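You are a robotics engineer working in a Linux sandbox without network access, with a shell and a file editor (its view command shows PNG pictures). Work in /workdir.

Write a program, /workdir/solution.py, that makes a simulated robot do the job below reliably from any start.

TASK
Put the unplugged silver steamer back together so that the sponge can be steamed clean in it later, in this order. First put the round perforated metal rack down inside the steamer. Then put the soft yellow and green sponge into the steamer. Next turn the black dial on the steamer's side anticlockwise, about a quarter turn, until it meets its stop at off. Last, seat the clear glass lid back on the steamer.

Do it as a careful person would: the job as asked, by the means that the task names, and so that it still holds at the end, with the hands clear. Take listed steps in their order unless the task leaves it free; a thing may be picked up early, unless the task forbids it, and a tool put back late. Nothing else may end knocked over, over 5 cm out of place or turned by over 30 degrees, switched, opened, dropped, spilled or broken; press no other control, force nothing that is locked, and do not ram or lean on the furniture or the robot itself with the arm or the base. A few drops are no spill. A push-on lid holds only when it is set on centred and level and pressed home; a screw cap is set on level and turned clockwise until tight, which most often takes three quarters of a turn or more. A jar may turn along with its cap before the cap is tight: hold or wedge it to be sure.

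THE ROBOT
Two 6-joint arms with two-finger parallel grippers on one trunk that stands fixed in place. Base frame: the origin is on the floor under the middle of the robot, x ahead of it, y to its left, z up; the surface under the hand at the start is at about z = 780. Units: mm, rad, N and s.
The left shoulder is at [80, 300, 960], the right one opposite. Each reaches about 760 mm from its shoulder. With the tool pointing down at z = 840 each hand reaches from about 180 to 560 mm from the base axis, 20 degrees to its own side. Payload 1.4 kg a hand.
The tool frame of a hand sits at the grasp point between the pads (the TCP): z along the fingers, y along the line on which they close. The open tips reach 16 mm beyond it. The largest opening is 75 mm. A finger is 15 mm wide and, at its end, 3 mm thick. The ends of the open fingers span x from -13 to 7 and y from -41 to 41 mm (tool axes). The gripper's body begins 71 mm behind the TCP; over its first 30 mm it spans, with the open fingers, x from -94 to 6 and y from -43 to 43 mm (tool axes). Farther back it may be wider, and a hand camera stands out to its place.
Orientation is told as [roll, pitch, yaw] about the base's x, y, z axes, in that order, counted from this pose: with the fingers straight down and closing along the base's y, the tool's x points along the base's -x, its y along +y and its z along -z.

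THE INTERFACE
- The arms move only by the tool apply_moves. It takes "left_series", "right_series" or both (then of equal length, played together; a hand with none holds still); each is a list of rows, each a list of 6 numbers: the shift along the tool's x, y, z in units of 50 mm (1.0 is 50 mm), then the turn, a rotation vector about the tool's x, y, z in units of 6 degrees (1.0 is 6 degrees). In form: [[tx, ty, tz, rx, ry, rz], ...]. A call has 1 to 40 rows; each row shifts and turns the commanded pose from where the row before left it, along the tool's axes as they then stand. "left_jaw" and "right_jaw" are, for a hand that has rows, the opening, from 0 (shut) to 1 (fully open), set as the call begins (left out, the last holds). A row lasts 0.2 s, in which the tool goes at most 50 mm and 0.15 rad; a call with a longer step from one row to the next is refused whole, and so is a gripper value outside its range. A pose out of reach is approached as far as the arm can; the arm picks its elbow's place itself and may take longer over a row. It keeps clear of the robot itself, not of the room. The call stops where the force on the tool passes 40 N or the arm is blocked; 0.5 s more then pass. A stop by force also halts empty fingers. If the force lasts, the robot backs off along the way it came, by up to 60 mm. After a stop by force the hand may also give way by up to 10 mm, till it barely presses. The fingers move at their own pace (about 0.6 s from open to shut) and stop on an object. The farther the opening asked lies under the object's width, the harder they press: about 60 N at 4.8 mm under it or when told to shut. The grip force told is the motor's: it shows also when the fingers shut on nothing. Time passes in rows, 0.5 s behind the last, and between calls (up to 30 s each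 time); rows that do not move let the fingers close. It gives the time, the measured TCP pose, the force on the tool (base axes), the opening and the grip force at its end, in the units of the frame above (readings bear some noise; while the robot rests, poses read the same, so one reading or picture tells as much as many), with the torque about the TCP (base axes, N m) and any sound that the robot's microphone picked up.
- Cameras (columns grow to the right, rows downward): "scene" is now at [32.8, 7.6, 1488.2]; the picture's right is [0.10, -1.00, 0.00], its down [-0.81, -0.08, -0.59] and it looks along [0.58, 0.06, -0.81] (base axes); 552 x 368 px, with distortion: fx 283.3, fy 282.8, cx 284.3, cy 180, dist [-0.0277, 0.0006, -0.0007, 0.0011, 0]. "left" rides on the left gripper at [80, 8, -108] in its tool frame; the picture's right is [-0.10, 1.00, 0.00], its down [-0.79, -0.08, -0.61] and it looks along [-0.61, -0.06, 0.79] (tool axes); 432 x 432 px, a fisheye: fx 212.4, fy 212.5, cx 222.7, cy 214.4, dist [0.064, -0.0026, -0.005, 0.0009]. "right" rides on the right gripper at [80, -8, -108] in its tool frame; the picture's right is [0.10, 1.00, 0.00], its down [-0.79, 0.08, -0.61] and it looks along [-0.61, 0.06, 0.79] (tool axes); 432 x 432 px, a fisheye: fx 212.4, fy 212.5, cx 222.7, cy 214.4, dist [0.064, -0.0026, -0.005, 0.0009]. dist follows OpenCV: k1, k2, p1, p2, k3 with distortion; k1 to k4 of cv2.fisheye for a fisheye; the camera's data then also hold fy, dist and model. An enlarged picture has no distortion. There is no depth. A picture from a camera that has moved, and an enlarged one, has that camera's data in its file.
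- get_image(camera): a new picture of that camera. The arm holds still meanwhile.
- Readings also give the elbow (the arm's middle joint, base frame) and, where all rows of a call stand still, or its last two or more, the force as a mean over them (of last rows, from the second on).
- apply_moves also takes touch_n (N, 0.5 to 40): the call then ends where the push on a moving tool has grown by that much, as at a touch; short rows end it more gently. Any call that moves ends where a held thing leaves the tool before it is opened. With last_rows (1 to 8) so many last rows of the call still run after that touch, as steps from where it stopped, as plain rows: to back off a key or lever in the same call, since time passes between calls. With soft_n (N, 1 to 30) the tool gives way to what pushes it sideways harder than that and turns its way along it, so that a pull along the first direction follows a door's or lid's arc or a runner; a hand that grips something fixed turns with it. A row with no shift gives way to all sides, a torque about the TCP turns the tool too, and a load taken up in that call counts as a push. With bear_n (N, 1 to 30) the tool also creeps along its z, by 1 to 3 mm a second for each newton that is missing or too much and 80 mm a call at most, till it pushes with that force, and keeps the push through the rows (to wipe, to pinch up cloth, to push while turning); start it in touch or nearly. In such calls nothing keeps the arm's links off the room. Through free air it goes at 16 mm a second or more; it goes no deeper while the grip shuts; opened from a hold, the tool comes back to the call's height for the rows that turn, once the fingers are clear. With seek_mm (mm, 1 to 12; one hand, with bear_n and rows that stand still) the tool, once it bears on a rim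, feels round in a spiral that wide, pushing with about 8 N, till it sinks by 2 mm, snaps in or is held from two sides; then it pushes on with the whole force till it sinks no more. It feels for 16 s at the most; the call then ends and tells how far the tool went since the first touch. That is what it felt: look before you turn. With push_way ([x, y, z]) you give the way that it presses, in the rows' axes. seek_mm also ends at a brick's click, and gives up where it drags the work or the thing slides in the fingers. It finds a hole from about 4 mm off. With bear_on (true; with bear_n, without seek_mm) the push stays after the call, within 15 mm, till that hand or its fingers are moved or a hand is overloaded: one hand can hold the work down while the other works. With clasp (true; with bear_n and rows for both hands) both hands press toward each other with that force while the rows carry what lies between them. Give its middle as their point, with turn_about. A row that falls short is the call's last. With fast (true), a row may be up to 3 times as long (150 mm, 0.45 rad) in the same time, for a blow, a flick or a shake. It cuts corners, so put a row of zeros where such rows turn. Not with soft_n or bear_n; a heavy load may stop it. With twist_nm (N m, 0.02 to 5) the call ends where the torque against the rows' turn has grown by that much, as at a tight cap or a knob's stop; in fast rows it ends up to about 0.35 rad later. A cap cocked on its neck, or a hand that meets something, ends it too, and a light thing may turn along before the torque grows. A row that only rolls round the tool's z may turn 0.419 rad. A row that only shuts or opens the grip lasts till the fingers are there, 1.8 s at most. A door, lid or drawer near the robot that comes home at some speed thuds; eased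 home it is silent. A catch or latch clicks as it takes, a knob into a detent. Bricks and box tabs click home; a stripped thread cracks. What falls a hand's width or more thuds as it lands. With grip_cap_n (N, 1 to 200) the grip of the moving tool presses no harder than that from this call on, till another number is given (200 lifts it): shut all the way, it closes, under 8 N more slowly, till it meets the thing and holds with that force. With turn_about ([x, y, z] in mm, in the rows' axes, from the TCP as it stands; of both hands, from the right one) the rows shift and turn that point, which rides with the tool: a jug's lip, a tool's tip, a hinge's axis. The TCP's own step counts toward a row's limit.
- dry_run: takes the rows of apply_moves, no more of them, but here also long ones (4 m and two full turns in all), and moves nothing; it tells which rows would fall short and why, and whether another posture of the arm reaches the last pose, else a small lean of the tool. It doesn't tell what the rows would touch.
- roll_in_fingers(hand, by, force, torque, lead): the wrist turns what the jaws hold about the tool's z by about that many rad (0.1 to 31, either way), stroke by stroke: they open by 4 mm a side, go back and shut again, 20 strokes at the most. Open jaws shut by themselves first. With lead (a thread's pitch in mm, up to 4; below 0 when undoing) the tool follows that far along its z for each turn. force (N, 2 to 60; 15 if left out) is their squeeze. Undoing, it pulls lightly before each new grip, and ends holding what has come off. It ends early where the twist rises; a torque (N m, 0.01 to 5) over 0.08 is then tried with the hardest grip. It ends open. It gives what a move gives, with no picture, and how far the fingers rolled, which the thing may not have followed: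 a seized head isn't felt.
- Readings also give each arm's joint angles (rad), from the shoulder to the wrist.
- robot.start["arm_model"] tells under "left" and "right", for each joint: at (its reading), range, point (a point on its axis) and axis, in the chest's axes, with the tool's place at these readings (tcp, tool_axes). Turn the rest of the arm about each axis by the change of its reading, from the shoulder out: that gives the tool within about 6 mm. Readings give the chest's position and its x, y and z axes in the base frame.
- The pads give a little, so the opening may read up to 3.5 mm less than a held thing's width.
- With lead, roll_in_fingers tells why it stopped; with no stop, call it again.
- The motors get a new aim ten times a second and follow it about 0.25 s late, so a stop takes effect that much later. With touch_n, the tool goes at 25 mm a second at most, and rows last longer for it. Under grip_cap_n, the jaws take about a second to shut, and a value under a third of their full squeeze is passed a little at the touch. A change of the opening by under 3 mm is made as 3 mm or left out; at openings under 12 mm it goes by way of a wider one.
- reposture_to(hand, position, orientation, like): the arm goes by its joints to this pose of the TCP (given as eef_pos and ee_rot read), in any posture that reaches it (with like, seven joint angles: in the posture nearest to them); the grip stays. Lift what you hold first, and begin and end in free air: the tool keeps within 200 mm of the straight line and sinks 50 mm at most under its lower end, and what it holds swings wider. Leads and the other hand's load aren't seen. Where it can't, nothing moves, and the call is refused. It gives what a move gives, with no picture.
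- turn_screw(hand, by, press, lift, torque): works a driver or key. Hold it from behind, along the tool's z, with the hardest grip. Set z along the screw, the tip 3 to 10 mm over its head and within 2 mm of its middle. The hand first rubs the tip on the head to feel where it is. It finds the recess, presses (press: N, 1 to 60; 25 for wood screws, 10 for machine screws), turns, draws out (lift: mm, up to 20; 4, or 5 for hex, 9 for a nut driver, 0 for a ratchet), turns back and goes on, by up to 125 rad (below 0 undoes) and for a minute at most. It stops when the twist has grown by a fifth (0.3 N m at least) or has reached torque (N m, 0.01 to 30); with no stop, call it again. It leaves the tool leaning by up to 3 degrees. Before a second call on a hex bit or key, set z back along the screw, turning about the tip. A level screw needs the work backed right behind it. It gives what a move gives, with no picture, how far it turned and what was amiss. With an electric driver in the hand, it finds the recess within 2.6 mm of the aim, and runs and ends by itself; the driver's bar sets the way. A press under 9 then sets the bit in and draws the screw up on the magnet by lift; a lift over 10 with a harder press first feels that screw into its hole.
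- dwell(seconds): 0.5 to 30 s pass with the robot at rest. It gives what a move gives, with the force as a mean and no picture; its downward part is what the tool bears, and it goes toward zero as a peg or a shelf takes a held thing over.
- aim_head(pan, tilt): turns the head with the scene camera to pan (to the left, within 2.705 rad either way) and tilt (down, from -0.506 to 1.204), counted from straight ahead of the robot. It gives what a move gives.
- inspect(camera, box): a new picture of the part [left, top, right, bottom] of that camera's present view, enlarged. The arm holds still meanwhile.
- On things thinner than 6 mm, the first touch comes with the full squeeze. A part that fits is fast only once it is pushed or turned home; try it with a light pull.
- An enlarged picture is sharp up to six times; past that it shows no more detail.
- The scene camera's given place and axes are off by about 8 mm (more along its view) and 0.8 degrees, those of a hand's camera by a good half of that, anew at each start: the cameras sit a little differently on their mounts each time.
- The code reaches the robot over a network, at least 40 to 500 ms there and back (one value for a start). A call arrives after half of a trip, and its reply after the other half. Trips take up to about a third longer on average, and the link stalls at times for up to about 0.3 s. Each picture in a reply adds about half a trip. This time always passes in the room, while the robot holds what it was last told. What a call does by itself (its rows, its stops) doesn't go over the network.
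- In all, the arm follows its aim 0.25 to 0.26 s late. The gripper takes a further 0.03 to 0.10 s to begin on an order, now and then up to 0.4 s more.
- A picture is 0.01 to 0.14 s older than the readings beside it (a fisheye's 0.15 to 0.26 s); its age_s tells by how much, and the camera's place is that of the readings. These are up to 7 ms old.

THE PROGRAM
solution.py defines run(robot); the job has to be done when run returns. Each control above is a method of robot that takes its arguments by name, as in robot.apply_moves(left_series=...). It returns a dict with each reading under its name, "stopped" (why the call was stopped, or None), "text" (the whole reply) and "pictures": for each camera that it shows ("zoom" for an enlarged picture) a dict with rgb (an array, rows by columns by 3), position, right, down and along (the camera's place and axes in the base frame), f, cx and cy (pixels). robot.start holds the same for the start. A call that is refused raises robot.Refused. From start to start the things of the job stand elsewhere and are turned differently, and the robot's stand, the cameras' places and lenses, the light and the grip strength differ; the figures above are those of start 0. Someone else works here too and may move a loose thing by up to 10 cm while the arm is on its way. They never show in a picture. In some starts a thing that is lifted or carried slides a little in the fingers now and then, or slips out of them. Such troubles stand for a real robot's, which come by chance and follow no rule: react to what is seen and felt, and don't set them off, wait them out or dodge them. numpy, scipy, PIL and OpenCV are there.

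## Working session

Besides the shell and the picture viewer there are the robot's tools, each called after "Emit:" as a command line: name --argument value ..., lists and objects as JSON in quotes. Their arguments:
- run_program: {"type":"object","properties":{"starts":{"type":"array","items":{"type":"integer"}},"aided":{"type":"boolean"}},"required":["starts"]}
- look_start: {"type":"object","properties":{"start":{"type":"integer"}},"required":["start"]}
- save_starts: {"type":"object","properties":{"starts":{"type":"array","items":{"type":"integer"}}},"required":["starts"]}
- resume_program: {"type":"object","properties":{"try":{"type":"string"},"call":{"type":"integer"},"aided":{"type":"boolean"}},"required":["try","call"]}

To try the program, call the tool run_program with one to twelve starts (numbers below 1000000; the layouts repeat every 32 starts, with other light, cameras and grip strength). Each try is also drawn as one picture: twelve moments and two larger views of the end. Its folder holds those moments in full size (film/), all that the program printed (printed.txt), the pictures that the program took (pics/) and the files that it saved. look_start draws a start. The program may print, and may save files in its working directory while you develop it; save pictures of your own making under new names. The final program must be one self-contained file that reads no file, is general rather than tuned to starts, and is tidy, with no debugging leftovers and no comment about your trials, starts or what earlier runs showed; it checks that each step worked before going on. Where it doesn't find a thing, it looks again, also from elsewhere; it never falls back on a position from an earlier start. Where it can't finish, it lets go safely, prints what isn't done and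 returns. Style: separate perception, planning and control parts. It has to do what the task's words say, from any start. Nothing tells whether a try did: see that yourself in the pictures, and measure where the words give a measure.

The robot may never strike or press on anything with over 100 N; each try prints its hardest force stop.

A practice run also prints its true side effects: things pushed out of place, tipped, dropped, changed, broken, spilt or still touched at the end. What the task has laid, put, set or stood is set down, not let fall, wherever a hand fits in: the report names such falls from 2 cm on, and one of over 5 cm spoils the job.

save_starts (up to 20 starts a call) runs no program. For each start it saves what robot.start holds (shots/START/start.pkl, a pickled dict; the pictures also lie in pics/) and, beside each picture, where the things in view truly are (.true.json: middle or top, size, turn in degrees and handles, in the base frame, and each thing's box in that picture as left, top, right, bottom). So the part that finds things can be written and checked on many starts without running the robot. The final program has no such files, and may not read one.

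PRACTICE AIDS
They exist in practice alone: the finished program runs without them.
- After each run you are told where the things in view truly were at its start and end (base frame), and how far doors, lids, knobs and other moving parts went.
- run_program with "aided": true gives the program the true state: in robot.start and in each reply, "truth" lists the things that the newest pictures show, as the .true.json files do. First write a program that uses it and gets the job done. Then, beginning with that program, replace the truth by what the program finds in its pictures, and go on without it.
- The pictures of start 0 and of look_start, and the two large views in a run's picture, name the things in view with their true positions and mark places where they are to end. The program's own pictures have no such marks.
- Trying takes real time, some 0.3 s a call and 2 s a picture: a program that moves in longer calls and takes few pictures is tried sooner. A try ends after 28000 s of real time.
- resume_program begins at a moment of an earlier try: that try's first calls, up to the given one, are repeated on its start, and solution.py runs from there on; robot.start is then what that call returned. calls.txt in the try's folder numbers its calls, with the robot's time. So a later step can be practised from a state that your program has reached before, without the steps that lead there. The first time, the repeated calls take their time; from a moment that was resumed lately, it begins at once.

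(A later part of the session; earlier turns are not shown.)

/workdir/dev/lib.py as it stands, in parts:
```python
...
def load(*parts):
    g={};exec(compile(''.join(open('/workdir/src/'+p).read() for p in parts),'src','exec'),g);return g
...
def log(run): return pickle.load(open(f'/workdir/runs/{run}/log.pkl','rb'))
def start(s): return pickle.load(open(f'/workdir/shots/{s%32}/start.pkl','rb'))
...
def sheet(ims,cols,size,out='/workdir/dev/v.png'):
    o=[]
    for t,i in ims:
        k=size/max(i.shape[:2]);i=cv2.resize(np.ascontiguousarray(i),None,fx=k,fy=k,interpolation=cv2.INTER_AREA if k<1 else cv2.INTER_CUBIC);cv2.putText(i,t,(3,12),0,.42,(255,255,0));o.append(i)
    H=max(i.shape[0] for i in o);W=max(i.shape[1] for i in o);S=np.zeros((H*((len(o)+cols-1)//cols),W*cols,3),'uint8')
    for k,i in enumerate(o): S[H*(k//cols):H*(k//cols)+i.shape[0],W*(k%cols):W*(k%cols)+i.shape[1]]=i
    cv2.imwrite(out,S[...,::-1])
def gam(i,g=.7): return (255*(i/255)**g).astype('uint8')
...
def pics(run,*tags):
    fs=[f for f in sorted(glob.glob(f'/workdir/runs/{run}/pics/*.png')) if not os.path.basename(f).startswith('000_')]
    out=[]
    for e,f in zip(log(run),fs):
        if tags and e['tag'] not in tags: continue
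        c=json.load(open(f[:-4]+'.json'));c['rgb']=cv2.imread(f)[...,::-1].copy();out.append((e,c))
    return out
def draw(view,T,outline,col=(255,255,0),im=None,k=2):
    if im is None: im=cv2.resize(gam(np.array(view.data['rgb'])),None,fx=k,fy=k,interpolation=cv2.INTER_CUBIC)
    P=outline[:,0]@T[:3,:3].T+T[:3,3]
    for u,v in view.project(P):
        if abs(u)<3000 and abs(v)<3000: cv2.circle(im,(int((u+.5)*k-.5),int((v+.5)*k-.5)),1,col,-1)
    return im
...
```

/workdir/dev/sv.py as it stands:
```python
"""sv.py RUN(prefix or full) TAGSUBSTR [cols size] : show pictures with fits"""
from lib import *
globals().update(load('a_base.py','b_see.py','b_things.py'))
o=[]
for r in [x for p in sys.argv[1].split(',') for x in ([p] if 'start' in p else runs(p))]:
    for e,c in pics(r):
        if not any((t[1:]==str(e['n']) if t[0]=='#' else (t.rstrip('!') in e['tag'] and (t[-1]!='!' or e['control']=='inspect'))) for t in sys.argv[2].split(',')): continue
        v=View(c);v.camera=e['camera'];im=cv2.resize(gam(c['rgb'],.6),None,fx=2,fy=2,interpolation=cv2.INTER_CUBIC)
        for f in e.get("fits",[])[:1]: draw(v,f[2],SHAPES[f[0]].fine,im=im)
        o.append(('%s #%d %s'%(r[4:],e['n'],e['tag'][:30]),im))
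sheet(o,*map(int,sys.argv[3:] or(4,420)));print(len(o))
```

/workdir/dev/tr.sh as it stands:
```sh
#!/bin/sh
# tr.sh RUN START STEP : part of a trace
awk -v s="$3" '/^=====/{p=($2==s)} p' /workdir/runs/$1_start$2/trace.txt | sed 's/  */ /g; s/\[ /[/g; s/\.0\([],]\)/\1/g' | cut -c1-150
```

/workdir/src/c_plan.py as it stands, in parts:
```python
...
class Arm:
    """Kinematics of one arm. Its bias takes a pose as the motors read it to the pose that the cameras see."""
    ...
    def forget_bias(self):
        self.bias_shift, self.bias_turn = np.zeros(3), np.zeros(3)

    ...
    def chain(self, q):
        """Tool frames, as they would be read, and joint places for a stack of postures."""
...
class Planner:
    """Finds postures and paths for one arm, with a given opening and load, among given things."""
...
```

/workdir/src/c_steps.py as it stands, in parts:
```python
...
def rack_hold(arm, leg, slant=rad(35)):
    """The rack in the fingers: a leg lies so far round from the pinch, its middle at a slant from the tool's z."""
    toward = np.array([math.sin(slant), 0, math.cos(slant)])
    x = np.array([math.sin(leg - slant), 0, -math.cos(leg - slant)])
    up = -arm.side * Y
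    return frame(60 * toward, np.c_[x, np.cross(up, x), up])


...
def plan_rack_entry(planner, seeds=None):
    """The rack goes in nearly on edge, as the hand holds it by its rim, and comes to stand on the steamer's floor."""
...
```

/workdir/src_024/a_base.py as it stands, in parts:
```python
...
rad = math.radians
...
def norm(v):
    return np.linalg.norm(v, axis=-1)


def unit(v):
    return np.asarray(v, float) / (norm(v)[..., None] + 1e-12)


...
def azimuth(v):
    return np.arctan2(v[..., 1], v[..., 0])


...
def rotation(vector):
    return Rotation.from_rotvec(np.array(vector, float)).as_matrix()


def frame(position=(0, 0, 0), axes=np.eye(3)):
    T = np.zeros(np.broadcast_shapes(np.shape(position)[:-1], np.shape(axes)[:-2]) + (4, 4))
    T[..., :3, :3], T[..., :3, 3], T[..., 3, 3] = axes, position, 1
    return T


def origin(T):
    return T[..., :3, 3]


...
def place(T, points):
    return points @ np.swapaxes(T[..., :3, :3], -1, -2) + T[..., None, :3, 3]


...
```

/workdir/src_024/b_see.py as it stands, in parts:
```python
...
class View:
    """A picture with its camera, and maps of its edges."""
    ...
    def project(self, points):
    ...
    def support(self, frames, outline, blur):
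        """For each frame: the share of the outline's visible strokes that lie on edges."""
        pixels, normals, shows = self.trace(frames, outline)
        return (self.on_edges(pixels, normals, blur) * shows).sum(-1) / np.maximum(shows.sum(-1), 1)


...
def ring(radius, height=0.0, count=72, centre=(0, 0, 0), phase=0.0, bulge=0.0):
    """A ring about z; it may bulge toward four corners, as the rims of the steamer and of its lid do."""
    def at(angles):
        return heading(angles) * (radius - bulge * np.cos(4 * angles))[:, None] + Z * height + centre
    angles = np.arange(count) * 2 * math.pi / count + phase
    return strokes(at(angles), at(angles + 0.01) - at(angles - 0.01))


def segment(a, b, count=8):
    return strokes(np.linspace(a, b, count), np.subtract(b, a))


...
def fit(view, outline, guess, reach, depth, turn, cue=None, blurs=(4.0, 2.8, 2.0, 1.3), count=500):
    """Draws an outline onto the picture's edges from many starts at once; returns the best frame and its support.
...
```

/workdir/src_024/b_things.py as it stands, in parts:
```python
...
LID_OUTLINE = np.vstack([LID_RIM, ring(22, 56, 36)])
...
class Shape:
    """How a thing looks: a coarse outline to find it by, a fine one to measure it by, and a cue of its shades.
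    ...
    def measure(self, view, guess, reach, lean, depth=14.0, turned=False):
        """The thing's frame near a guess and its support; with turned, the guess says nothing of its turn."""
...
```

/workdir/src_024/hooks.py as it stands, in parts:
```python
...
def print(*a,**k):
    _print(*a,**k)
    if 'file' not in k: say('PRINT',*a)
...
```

```bash
cd /workdir/dev; ./tr.sh 029 83 put_lid | sed -n '12,48p'; echo;  ./tr.sh 029 66 return_steamer | grep -E "both|TRUE steamer|PRINT|fit steamer measure<find|!!" | cut -c1-110 | awk 'NR%1==0' | grep -v " r both" | head -70
```

```text
 TRUE lid c [382, 252, 837] y -143.0 t 4
 209 l lift<pick_lid [391 241 866][31 30 4] lag [12 -4 16] 4.5 sag [0 0 0 0 0 0] F [0 1 -7] op 42.6
 TRUE lid c [394, 248, 884] y -143.0 t 0
 210 l lift<pick_lid [402 239 914][29 27 0] lag [2 -1 2] 1.1 sag [0 -1 -2 -1 1 0] F [0 -1 -7] op 42.6
 TRUE lid c [394, 246, 1136] y -143.0 t 1
 211 l seat_lid<put_lid [390 243 1178][27 23 -5] lag [2 0 0] 0.7 sag [0 -1 -2 -2 2 1] F [-2 3 -8] op 42.6
 TRUE lid c [504, -15, 1123] y 153.0 t 5
 212 l go<seat_lid [501 -24 1170][-35 27 0] lag [1 -5 6] 2.6 sag [0 -1 -2 -2 2 1] F [-3 4 -8] op 42.6
 TRUE lid c [506, -22, 1127] y 152.0 t 4
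 214 l settle<seat_lid [502 -30 1175][-37 26 0] lag [0 1 1] 0.7 sag [0 -1 -2 -3 0 0] F [0 0 -4] op 42.6
 215 fit held lid measure<weigh 0.43 [502.5 -32.7 1094.1] yaw -25 tilt 3.8 high 129 off [2. -5. -21.] [4. 3. 4.]
 TRUE lid c [580, -76, 1081] y 152.0 t 2
 216 l bring_to<seat_lid [578 -86 1113][-36 21 -1] lag [1 0 4] 1.0 sag [0 -1 -2 -3 0 0] F [3 -2 -3] op 42.6
 217 fit held lid measure<weigh 0.47 [577.9 -89.8 1048.3] yaw -26 tilt 1.8 high -34 off [-3. -2. -4.] [0. -0. -2.]
 TRUE lid c [586, -76, 1063] y 153.0 t 1
 218 l bring_to<seat_lid [583 -87 1095][-35 22 -1] lag [1 0 2] 0.8 sag [0 -1 -2 -3 0 0] F [-4 3 -6] op 42.6
 TRUE lid c [586, -75, 1063] y 153.0 t 1
 219 fit held lid measure<weigh 0.44 [582.7 -88.9 1030.6] yaw -25 tilt 0.4 high 9 off [-1. 0. 1.] [0. -0. 0.]
 TRUE lid c [587, -77, 1052] y 153.0 t 0
 220 l bring_to<seat_lid [584 -88 1085][-35 23 -1] lag [1 0 6] 1.0 sag [0 -1 -2 -3 0 0] F [-7 5 -8] op 42.6
 TRUE lid c [590, -77, 1052] y 153.0 t 0
 221 l settle<seat_lid [586 -88 1086][-36 23 -1] lag [-1 1 5] 0.6 sag [0 -1 -3 -4 0 0] F [6 -4 -1] op 42.6
 TRUE lid c [589, -76, 1050] y 153.0 t 1
 !! 222 stopped in row 4 (left hand): the arm was blocked; the commanded pose is now the measured one [('stopped in row 4 (left hand)', 'the arm was b
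 222 l settle<seat_lid [585 -89 1081][-36 23 -1] lag [0 0 -1] 0.0 sag [0 0 0 0 0 0] F [-1 1 0] op 42.6
PRINT put_lid: a move fell short: stopped in row 4 (left hand): the arm was blocked; the commanded pose is now the measured one
 TRUE sponge c [568, -83, 911]
 TRUE lid c [502, -19, 1086] y 156.0 t 7
 223 l leave<rest [495 -32 1115][-37 33 0] lag [6 -3 43] 7.4 sag [0 0 0 0 0 0] F [-1 2 -8] op 42.3
 TRUE lid c [233, 592, 952] y -104.0 t 24
 TRUE lid c [232, 592, 952] y -104.0 t 24
 225 l go<rest [227 620 988][62 63 -1] lag [6 7 21] 3.4 sag [0 0 0 0 0 0] F [3 3 -4] op 42.3
 TRUE lid c [233, 595, 961] y -104.0 t 23
 228 fit steamer measure<find 0.64 [586. -90. 1018.9] yaw -169 tilt 0.6 high 25 off [4. -0. -1.] [1. -0. -79.]
 TRUE lid c [235, 603, 1138] y -105.0 t 14
 229 l seat_lid<put_lid [231 621 1180][62 54 0] lag [2 5 11] 3.6 sag [0 0 0 0 0 0] F [2 2 0] op 42.3
 TRUE lid c [238, 609, 1149] y -105.0 t 11

 163 fit steamer measure<find 0.53 [503.3 -9.8 1021.8] yaw 6 tilt 0.4 high 67 off [-1. 2. 2.] [0. -0. 6.]
 TRUE steamer c [520, -12, 900] y -86.0 t 0
 TRUE steamer c [514, -11, 900] y -86.0 t 0
 176 l both [500 88 1008][-1 38 1] lag [5 1 12] 3 V 4.0 err 51 Fz -16 op 16.6
 TRUE steamer c [513, -11, 900] y -86.0 t 0
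 177 l both [499 88 1008][-1 38 1] lag [5 1 12] 3 V 5.1 err 59 Fz -10 op 16.6
 TRUE steamer c [520, -10, 902] y -87.0 t 2
 178 l both [512 91 1009][-1 40 2] lag [17 -3 11] 5 V 5.3 err 59 Fz -8 op 16.6
 TRUE steamer c [539, -11, 904] y -87.0 t 4
 179 l both [535 90 1010][-1 40 2] lag [20 -3 10] 6 V 5.2 err 60 Fz -3 op 16.6
 TRUE steamer c [564, -12, 904] y -87.0 t 5
 180 l both [562 90 1011][-2 39 2] lag [18 -3 9] 6 V 5.1 err 58 Fz -7 op 16.7
 TRUE steamer c [587, -11, 905] y -88.0 t 5
 181 l both [586 90 1012][-2 38 1] lag [20 -3 8] 6 V 5.1 err 60 Fz -7 op 16.7
 TRUE steamer c [615, -12, 904] y -88.0 t 4
 182 l both [613 89 1012][-2 36 1] lag [18 -3 8] 5 V 4.9 err 58 Fz -8 op 16.7
 TRUE steamer c [616, -12, 904] y -88.0 t 4
 183 l both [614 88 1009][-2 35 0] lag [17 -2 -5] 3 V 5.0 err 22 Fz 3 op 16.8
 184 l both [613 88 1010][-2 36 0] lag [1 0 -1] 0 V 5.0 err 8 Fz 2 op 16.8
 TRUE steamer c [607, -13, 900] y -88.0 t 0
 192 fit steamer measure<find 0.57 [588.7 -10.3 1021.2] yaw 2 tilt 0.5 high 64 off [1. 2. 1.] [0. -0. 2.]
PRINT return_steamer: the steamer is not back in its place
 194 fit steamer measure<find 0.56 [588.8 -10.3 1021.2] yaw 2 tilt 0.5 high 67 off [1. 2. 1.] [0. -0. 2.]
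 TRUE steamer c [606, -13, 900] y -87.0 t 0
 TRUE steamer c [602, -13, 900] y -88.0 t 0
 207 l both [588 86 1013][-3 37 1] lag [3 0 13] 2 V 4.0 err 52 Fz -9 op 16.3
 208 l both [587 86 1014][-3 38 1] lag [3 0 12] 3 V 5.1 err 62 Fz -8 op 16.2
 TRUE steamer c [605, -14, 901] y -87.0 t 1
 209 l both [593 88 1014][-2 39 1] lag [15 -2 12] 5 V 5.3 err 63 Fz -8 op 16.1
 TRUE steamer c [619, -15, 902] y -86.0 t 2
 210 l both [606 88 1014][0 38 1] lag [20 -3 11] 6 V 5.1 err 63 Fz -7 op 16.2
 211 l both [606 87 1011][0 38 1] lag [20 -2 -1] 5 V 4.7 err 23 Fz 9 op 16.2
 212 l both [605 86 1012][-1 38 1] lag [2 1 0] 0 V 4.7 err 9 Fz 0 op 16.2
 TRUE steamer c [619, -15, 902] y -86.0 t 1
 TRUE steamer c [616, -15, 900] y -86.0 t 0
 220 fit steamer measure<find 0.55 [598.9 -12.8 1020.7] yaw 4 tilt 0.4 high 55 off [-1. -1. 1.] [0. -0. 4.]
PRINT return_steamer: the steamer is not back in its place
 222 fit steamer measure<find 0.55 [599.1 -12.9 1020.6] yaw -176 tilt 0.4 high 55 off [-1. -1. 1.] [0. 1. -176
 TRUE steamer c [614, -15, 900] y -86.0 t 0
 234 l both [600 84 1014][-2 37 0] lag [1 0 12] 2 V 4.0 err 51 Fz -9 op 15.5
 TRUE steamer c [612, -15, 900] y -86.0 t 0
 235 l both [598 84 1015][-3 38 0] lag [3 0 12] 3 V 5.2 err 62 Fz -11 op 15.5
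 TRUE steamer c [614, -15, 901] y -86.0 t 1
 236 l both [603 87 1015][-3 39 0] lag [13 -2 11] 5 V 5.4 err 63 Fz -7 op 15.4
 TRUE steamer c [617, -16, 900] y -85.0 t 0
 !! 237 stopped in row 5 (left hand): the arm was blocked; the commanded pose is now the measured one [('stopp
 237 l both [605 86 1012][-3 40 0] lag [0 0 1] 0 V 5.3 err 0 Fz 1 op 15.4
 238 l both [604 86 1011][-3 40 0] lag [1 0 -14] 1 V 5.3 err 19 Fz 8 op 15.2
 239 l both [603 86 1011][-3 40 0] lag [1 0 0] 0 V 5.3 err 4 Fz -3 op 15.2
 TRUE steamer c [616, -16, 900] y -85.0 t 0
PRINT return_steamer: a move fell short: stopped in row 5 (left hand): the arm was blocked; the commanded pose
 249 fit steamer measure<find 0.54 [599.3 -13.7 1020.6] yaw -175 tilt 0.4 high 52 off [-1. -2. 1.] [0. 0. -85.
 TRUE steamer c [615, -16, 900] y -85.0 t 0
 261 l both [600 86 1012][-1 36 0] lag [0 0 13] 2 V 4.0 err 51 Fz -9 op 16.0
 TRUE steamer c [613, -16, 900] y -85.0 t 0
 262 l both [599 86 1013][-1 37 0] lag [2 -1 13] 2 V 5.2 err 63 Fz -14 op 15.8
 TRUE steamer c [614, -15, 901] y -85.0 t 1
 263 l both [603 87 1013][-1 38 0] lag [13 -1 12] 4 V 5.3 err 62 Fz -9 op 15.8
 TRUE steamer c [622, -15, 901] y -85.0 t 1
 264 l both [612 88 1013][-2 38 0] lag [19 -1 12] 5 V 5.2 err 65 Fz -8 op 15.8
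 TRUE steamer c [623, -15, 902] y -85.0 t 2
 265 l both [614 87 1011][-2 37 -1] lag [18 -1 -1] 3 V 4.7 err 21 Fz 10 op 15.8
 266 l both [613 87 1011][-2 37 -1] lag [1 1 0] 0 V 4.7 err 8 Fz 3 op 15.8
 TRUE steamer c [623, -15, 901] y -85.0 t 1
 TRUE steamer c [620, -15, 900] y -85.0 t 0
 274 fit steamer measure<find 0.55 [602.3 -13.1 1020.7] yaw -175 tilt 0.4 high 52 off [2. -1. 1.] [0. 0. -175.
```

```bash
cd /workdir/dev; python sv.py 029_start35 '#134,#137,#153' 3 560
```

```text
3
```

View /workdir/dev/v.png

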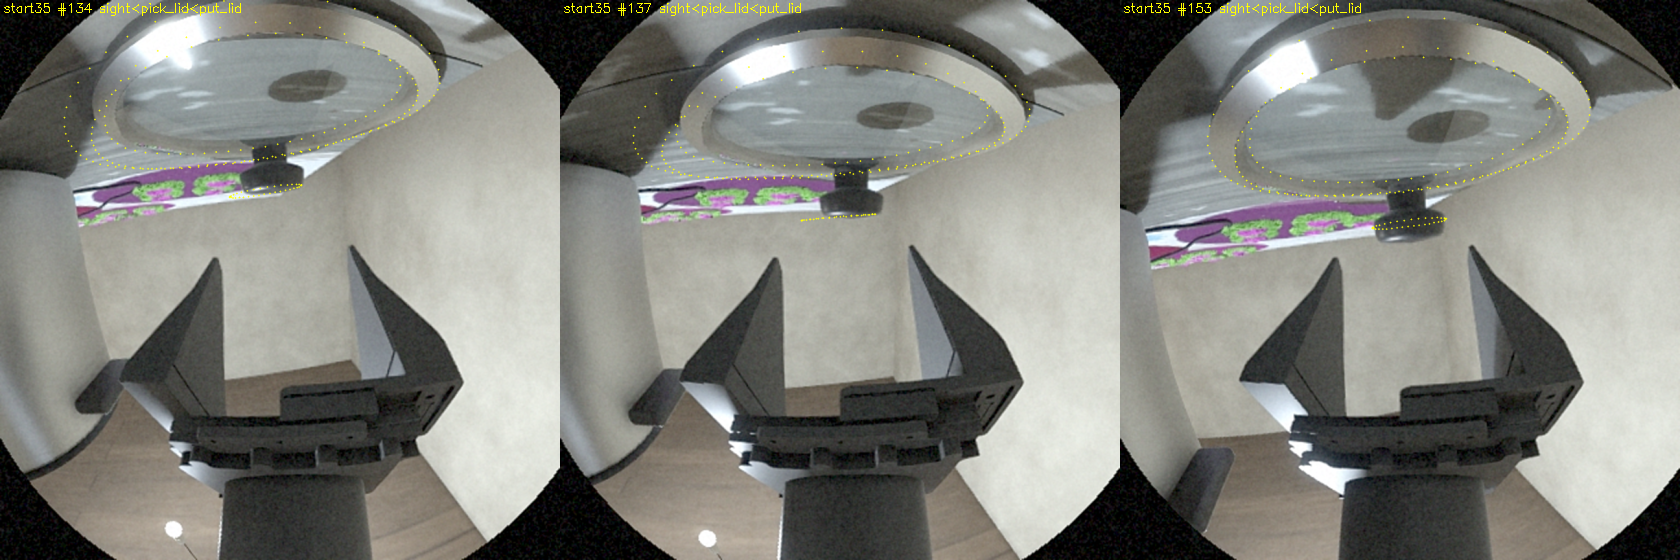

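```bash
cd /workdir/dev; cat > l1.py <<'E'
from lib import *
globals().update(load('a_base.py','b_see.py','b_things.py'))
D=[]
for r in sorted(os.path.basename(p) for p in glob.glob('/workdir/runs/0[12]*_start*')):
    if not os.path.exists(f'/workdir/runs/{r}/log.pkl'): continue
    try: P=pics(r)
    except Exception as ex: continue
    for e,c in P:
        if 'sight<pick_lid' in e['tag'] and e.get('fits'):
            D.append(dict(run=r,n=e['n'],pic=c,camera=e['camera'],fit=e['fits'][0],readings=e['readings']))
pickle.dump(D,open('lids.pkl','wb'));print(len(D))
print(' '.join('%s:%.2f'%(d['run'][1:3]+'/'+d['run'][9:],d['fit'][3]) for d in D))
o=[]
for d in [d for d in D if d['run']>='025'][1::2][:12]:
    v=View(d['pic']);v.camera=d['camera'];k=4
    im=cv2.resize(gam(d['pic']['rgb'],.6),None,fx=k,fy=k,interpolation=cv2.INTER_CUBIC);draw(v,d['fit'][2],LID_OUTLINE,im=im,k=k)
    o.append(('%s #%d'%(d['run'],d['n']),im[:200*k,50*k:390*k]))
sheet(o,3,620)
E
python l1.py
```

```text
Traceback (most recent call last):
  File "/workdir/dev/l1.py", line 9, in <module>
    if 'sight<pick_lid' in e['tag'] and e.get('fits'):
                           ~^^^^^^^
TypeError: tuple indices must be integers or slices, not str
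```

View /workdir/dev/v.png

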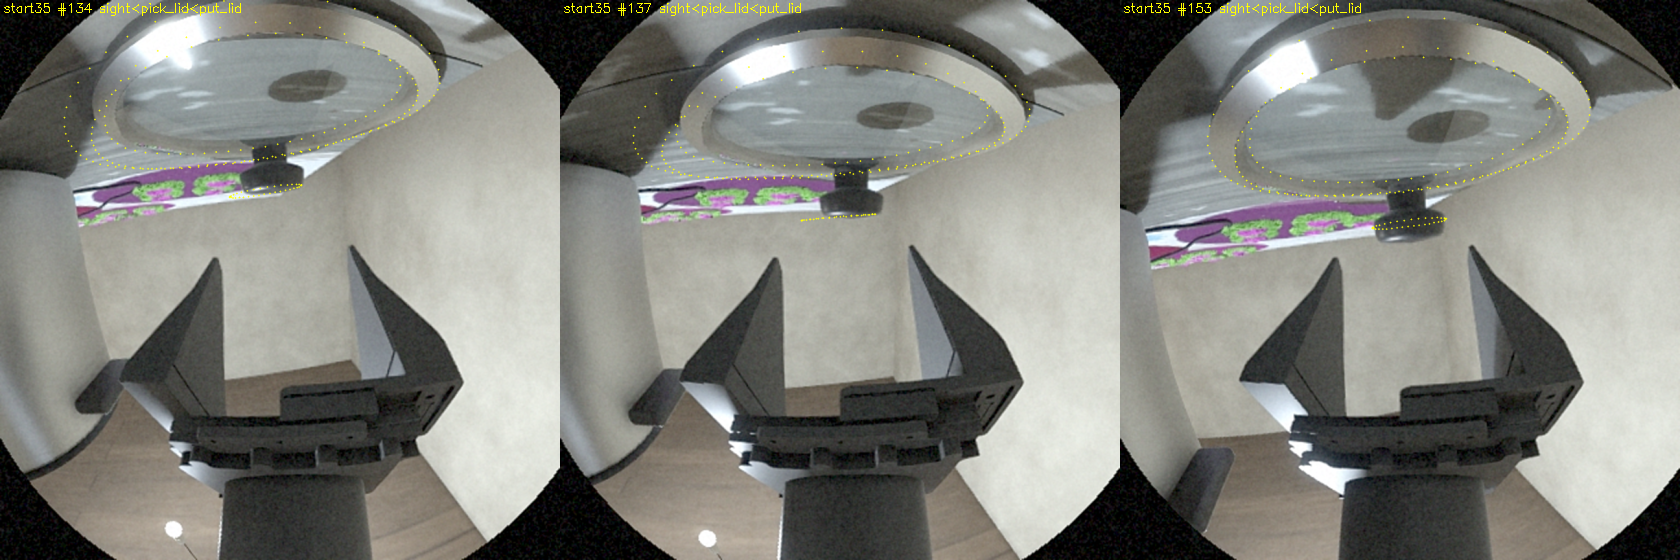

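```bash
cd /workdir/dev; sed -i "s/if 'sight<pick_lid' in e\['tag'\]/if isinstance(e,dict) and 'sight<pick_lid' in e['tag']/" l1.py; python l1.py
```

```text
92
15/0:0.34 15/0:0.30 15/3:0.43 15/3:0.28 16/1:0.38 16/1:0.42 16/3:0.41 16/3:0.39 16/8:0.37 16/8:0.29 17/13:0.39 17/13:0.42 17/2:0.29 17/2:0.29 17/25:0.35 17/25:0.29 17/25:0.35 17/25:0.26 17/28:0.34 17/28:0.30 17/29:0.25 17/29:0.25 17/5:0.37 17/5:0.42 17/5:0.40 17/5:0.36 17/6:0.37 17/6:0.30 17/7:0.35 17/7:0.30 18/34:0.28 18/34:0.26 18/36:0.30 18/36:0.26 18/36:0.29 18/36:0.26 18/36:0.31 18/36:0.29 18/38:0.36 18/38:0.29 18/41:0.43 18/41:0.33 18/45:0.26 18/45:0.35 18/48:0.25 18/48:0.27 18/49:0.28 18/49:0.22 18/49:0.27 18/49:0.27 18/53:0.31 18/53:0.27 18/62:0.25 18/62:0.27 25/32:0.30 25/32:0.29 25/34:0.30 25/34:0.27 25/43:0.32 25/43:0.28 25/49:0.28 25/49:0.25 25/53:0.37 25/53:0.30 25/55:0.21 25/55:0.28 25/61:0.28 25/61:0.27 25/62:0.27 25/62:0.30 26/55:0.27 26/55:0.24 27/55:0.26 27/55:0.26 28/55:0.28 28/55:0.26 29/35:0.30 29/35:0.24 29/35:0.29 29/35:0.28 29/37:0.35 29/37:0.30 29/40:0.26 29/40:0.30 29/42:0.31 29/42:0.30 29/66:0.30 29/66:0.24 29/83:0.28 29/83:0.27 29/87:0.25 29/87:0.26
```

View /workdir/dev/v.png

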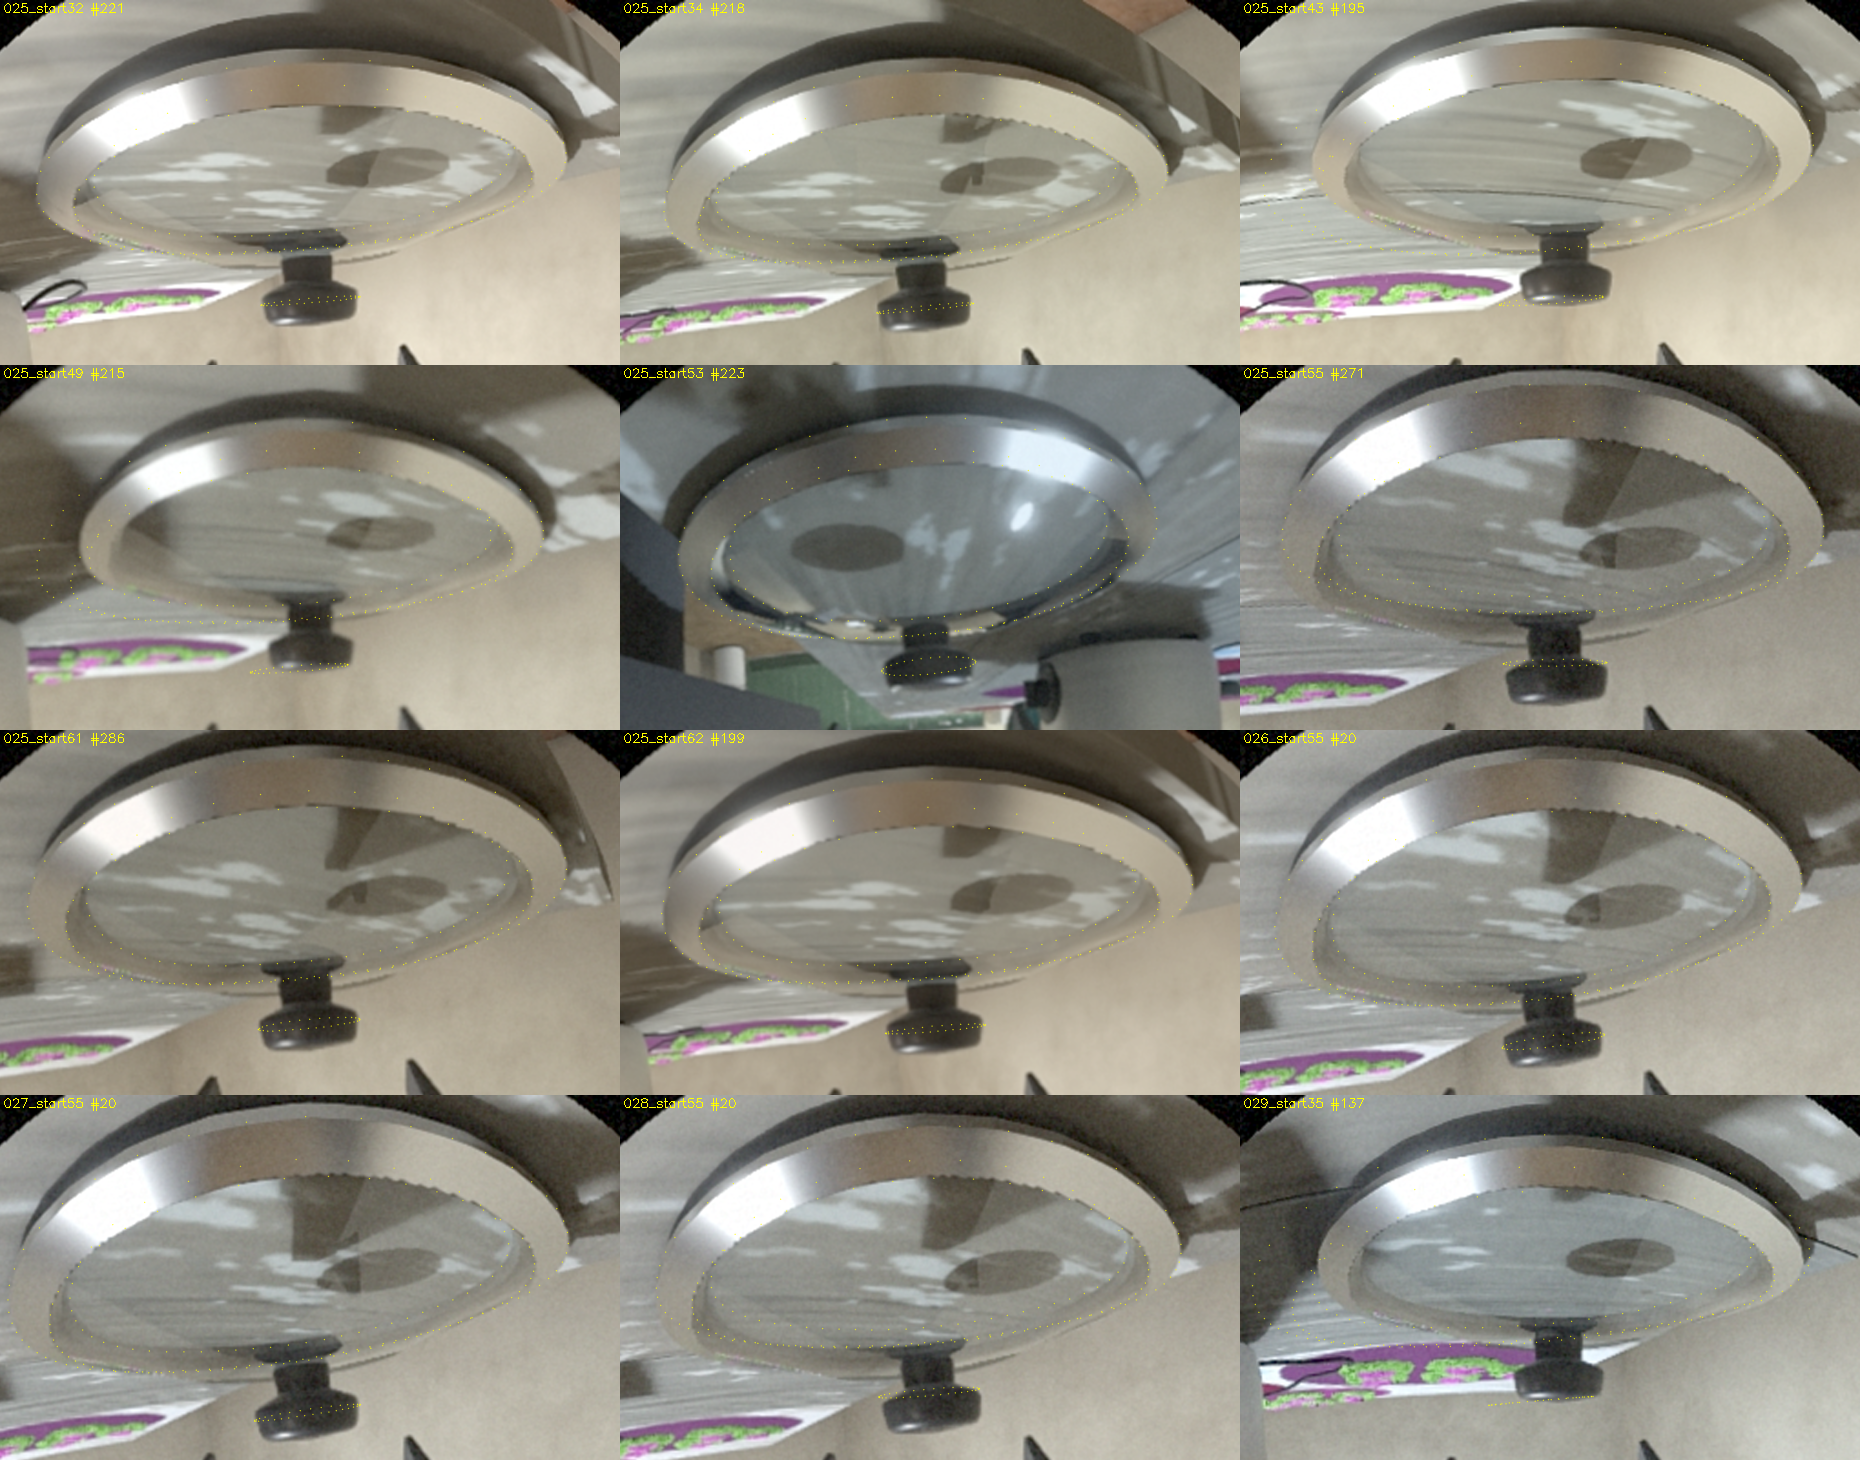

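```bash
cd /workdir/dev; cat > l2.py <<'E'
from lib import *
globals().update(load('a_base.py','b_see.py','b_things.py'))
D=[d for d in pickle.load(open('lids.pkl','rb')) if d['run'][:3] in('018','025','029','017')]
P0=dict(ro=106.6,zo=13,ri=94.2,zi=16.7,rb=106.8,zb=8,rs=11.5,z0=40,z1=48,rh=22,z2=53,rt=20,z3=62,rtop=17,ztop=63)
def outline(p):
    near=lambda o:o[o[:,0,0]<45]
    parts=[near(ring(p['ro'],p['zo'],60)),near(ring(p['ri'],p['zi'],60,phase=.05)),ring(p['rb'],p['zb'],60)[22:39],segment([0,-p['rtop']+2,p['ztop']],[0,p['rtop']-2,p['ztop']],10)]
    for s in(-1,1):
        parts+=[segment([0,s*p['rs'],p['z0']],[0,s*p['rs'],p['z1']-1],8),segment([0,s*p['rh'],p['z2']+1],[0,s*p['rt'],p['z3']-1],10),segment([0,s*(p['rs']+3),p['z1']+1],[0,s*(p['rh']-1),p['z2']-1],5)]
    return np.vstack(parts)
def facing(v,T): return frame(origin(T),rotation(Z*azimuth(origin(T)-origin(v.camera))))
for d in D:
    v=d['v']=View(d['pic']);v.camera=d['camera'];d['g']=facing(v,d['fit'][1])
def fitall(p,first):
    o=outline(p)
    for d in D:
        if first: d['T'],d['q']=Shape(o,o,None,math.pi).measure(d['v'],d['g'],35,.08,25)
        else: d['T'],d['q']=fit(d['v'],o,d['T'],2,4,[.02,.02,.02],None,(2.,1.3,1.3),30)
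    print(np.mean([d['q'] for d in D]).round(3),np.sort([d['q'] for d in D])[:8].round(2)*100)
if __name__=='__main__':
    p=dict(P0);fitall(p,True)
    for it in range(3):
        for k in p:
            if k in('ro','zo'): continue
            c=p[k]+np.arange(-2,2.1,.25)
            sc=[np.mean([d['v'].support(d['T'][None],outline({**p,k:x}),1.3)[0] for d in D]) for x in c];p[k]=float(c[np.argmax(sc)])
        print({k:round(x,1) for k,x in p.items()});fitall(p,it==1)
    pickle.dump(p,open('lidp.pkl','wb'))
    o=[]
    for d in sorted(D,key=lambda d:d['q'])[:9]+D[::9][:3]:
        k=4;im=cv2.resize(gam(d['pic']['rgb'],.6),None,fx=k,fy=k,interpolation=cv2.INTER_CUBIC)
        for u,w in d['v'].project(place(d['T'],outline(p)[:,0])): cv2.circle(im,(int(u*k+1.5),int(w*k+1.5)),3,(255,255,0),-1)
        o.append(('%s #%d %.2f'%(d['run'],d['n'],d['q']),im[:200*k,50*k:390*k]))
    sheet(o,3,560)
E
time python l2.py
```

```text
0.523 [43. 47. 47. 47. 48. 48. 48. 48.]
{'ro': 106.6, 'zo': 13, 'ri': 94.5, 'zi': 16.7, 'rb': 105.3, 'zb': 10.0, 'rs': 11.0, 'z0': 39.2, 'z1': 47.2, 'rh': 21.0, 'z2': 53.0, 'rt': 20.2, 'z3': 60.8, 'rtop': 15.5, 'ztop': 63.0}
0.579 [50. 50. 51. 51. 51. 51. 52. 52.]
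{'ro': 106.6, 'zo': 13, 'ri': 94.5, 'zi': 16.7, 'rb': 105.5, 'zb': 10.5, 'rs': 10.8, 'z0': 39.8, 'z1': 47.0, 'rh': 21.0, 'z2': 53.0, 'rt': 20.5, 'z3': 59.8, 'rtop': 15.8, 'ztop': 63.0}
0.585 [51. 51. 52. 52. 52. 53. 53. 53.]
{'ro': 106.6, 'zo': 13, 'ri': 94.5, 'zi': 16.7, 'rb': 105.5, 'zb': 10.8, 'rs': 10.8, 'z0': 39.8, 'z1': 47.0, 'rh': 20.8, 'z2': 52.8, 'rt': 20.5, 'z3': 59.2, 'rtop': 17.8, 'ztop': 63.0}
0.587 [50. 51. 52. 52. 53. 53. 53. 53.]
real	1m29.846s
user	1m27.091s
sys	0m1.493s
```

View /workdir/dev/v.png

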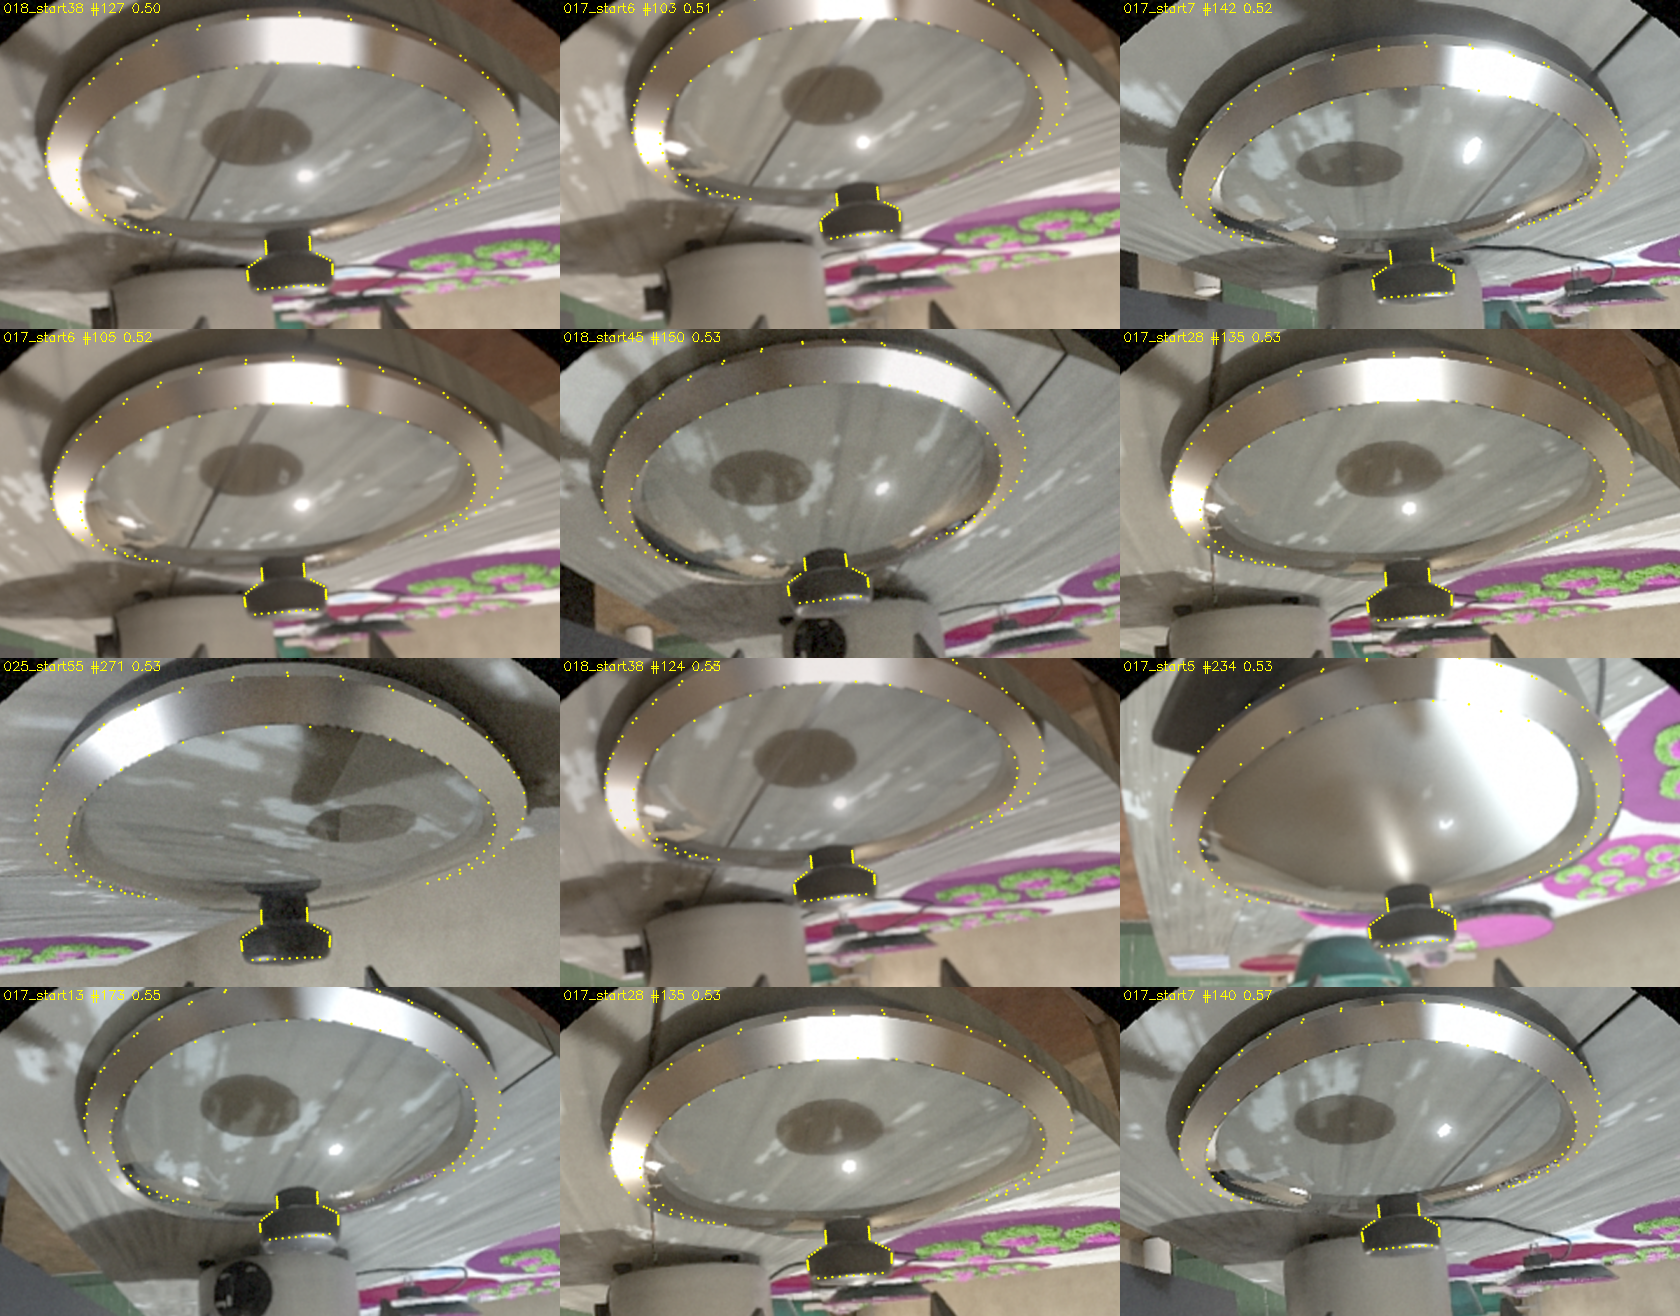

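```bash
cd /workdir/dev; cat ed.py; cat > k11.py <<'E'
from lib import *
globals().update(load('a_base.py','b_see.py','b_things.py','c_plan.py','c_steps.py'))
import time
st=start(2);arm=Arm(st,'right');rng=np.random.default_rng(1)
L=log('029_start66');print('model err',max(norm(origin(arm.chain(np.array(e['readings']['right_joint angles'])[Arm.JOINTS][None])[0][0])-e['readings']['right_eef_pos']) for e in L))
for S,leg in(([503,-10],25),([415,-40],34),([500,40],-35),([526,-24],25),([489,51],43)):
    things={'steamer':frame([*S,1020.],rotation(Z*3.1))};hold=rack_hold(arm,rad(leg));arm.forget_bias()
    P=lambda:Planner(arm,things,3,('rack',hold));path,m=plan_rack_entry(P());o=[]
    for i in range(5):
        arm.bias_shift=unit(rng.normal(size=3))*20 if i else np.array([-17.,-4,-9])
        r=[plan_rack_entry(P(),s) for s in(path[-1],np.array(path[-1:]),None)]
        o.append('/'.join('%.0f(%.0f)'%(x[1],np.degrees(norm(x[0][0]-path[0]))) for x in r))
    print(S,'%.0f'%m,*o)
E
python k11.py
```

```text
def sub(p,*pairs):
    p='/workdir/src/'+p;s=open(p).read()
    for a,b in pairs:
        if isinstance(a,tuple):
            i=s.index(a[0]);j=s.index(a[1],i) if a[1] else len(s);s=s[:i]+b+s[j:]
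        else:
            assert a in s,(p,a);s=s.replace(a,b)
    open(p,'w').write(s)
model err 1.1348960180324887
[503, -10] 3 31(14)/3(10)/3(5) 44(14)/3(8)/3(5) 3(2)/3(2)/3(3) 3(3)/3(3)/3(2) 3(3)/3(3)/3(3)
[415, -40] 3 44(31)/31(32)/3(14) 44(31)/31(33)/3(11) 3(13)/3(3)/3(5) 41(36)/3(11)/3(9) 3(4)/3(5)/3(6)
[500, 40] 3 44(19)/4(5)/4(5) 32(14)/4(5)/4(6) 3(3)/3(2)/3(3) 3(2)/3(2)/3(3) 3(4)/3(4)/3(5)
[526, -24] 3 44(14)/4(9)/4(5) 3(5)/3(5)/3(4) 3(9)/3(9)/3(4) 3(5)/3(5)/3(5) 3(6)/3(6)/3(5)
[489, 51] 3 35(13)/4(5)/4(5) 3(7)/3(9)/3(8) 3(5)/3(5)/3(2) 3(2)/3(2)/3(4) 3(7)/3(7)/3(4)
```

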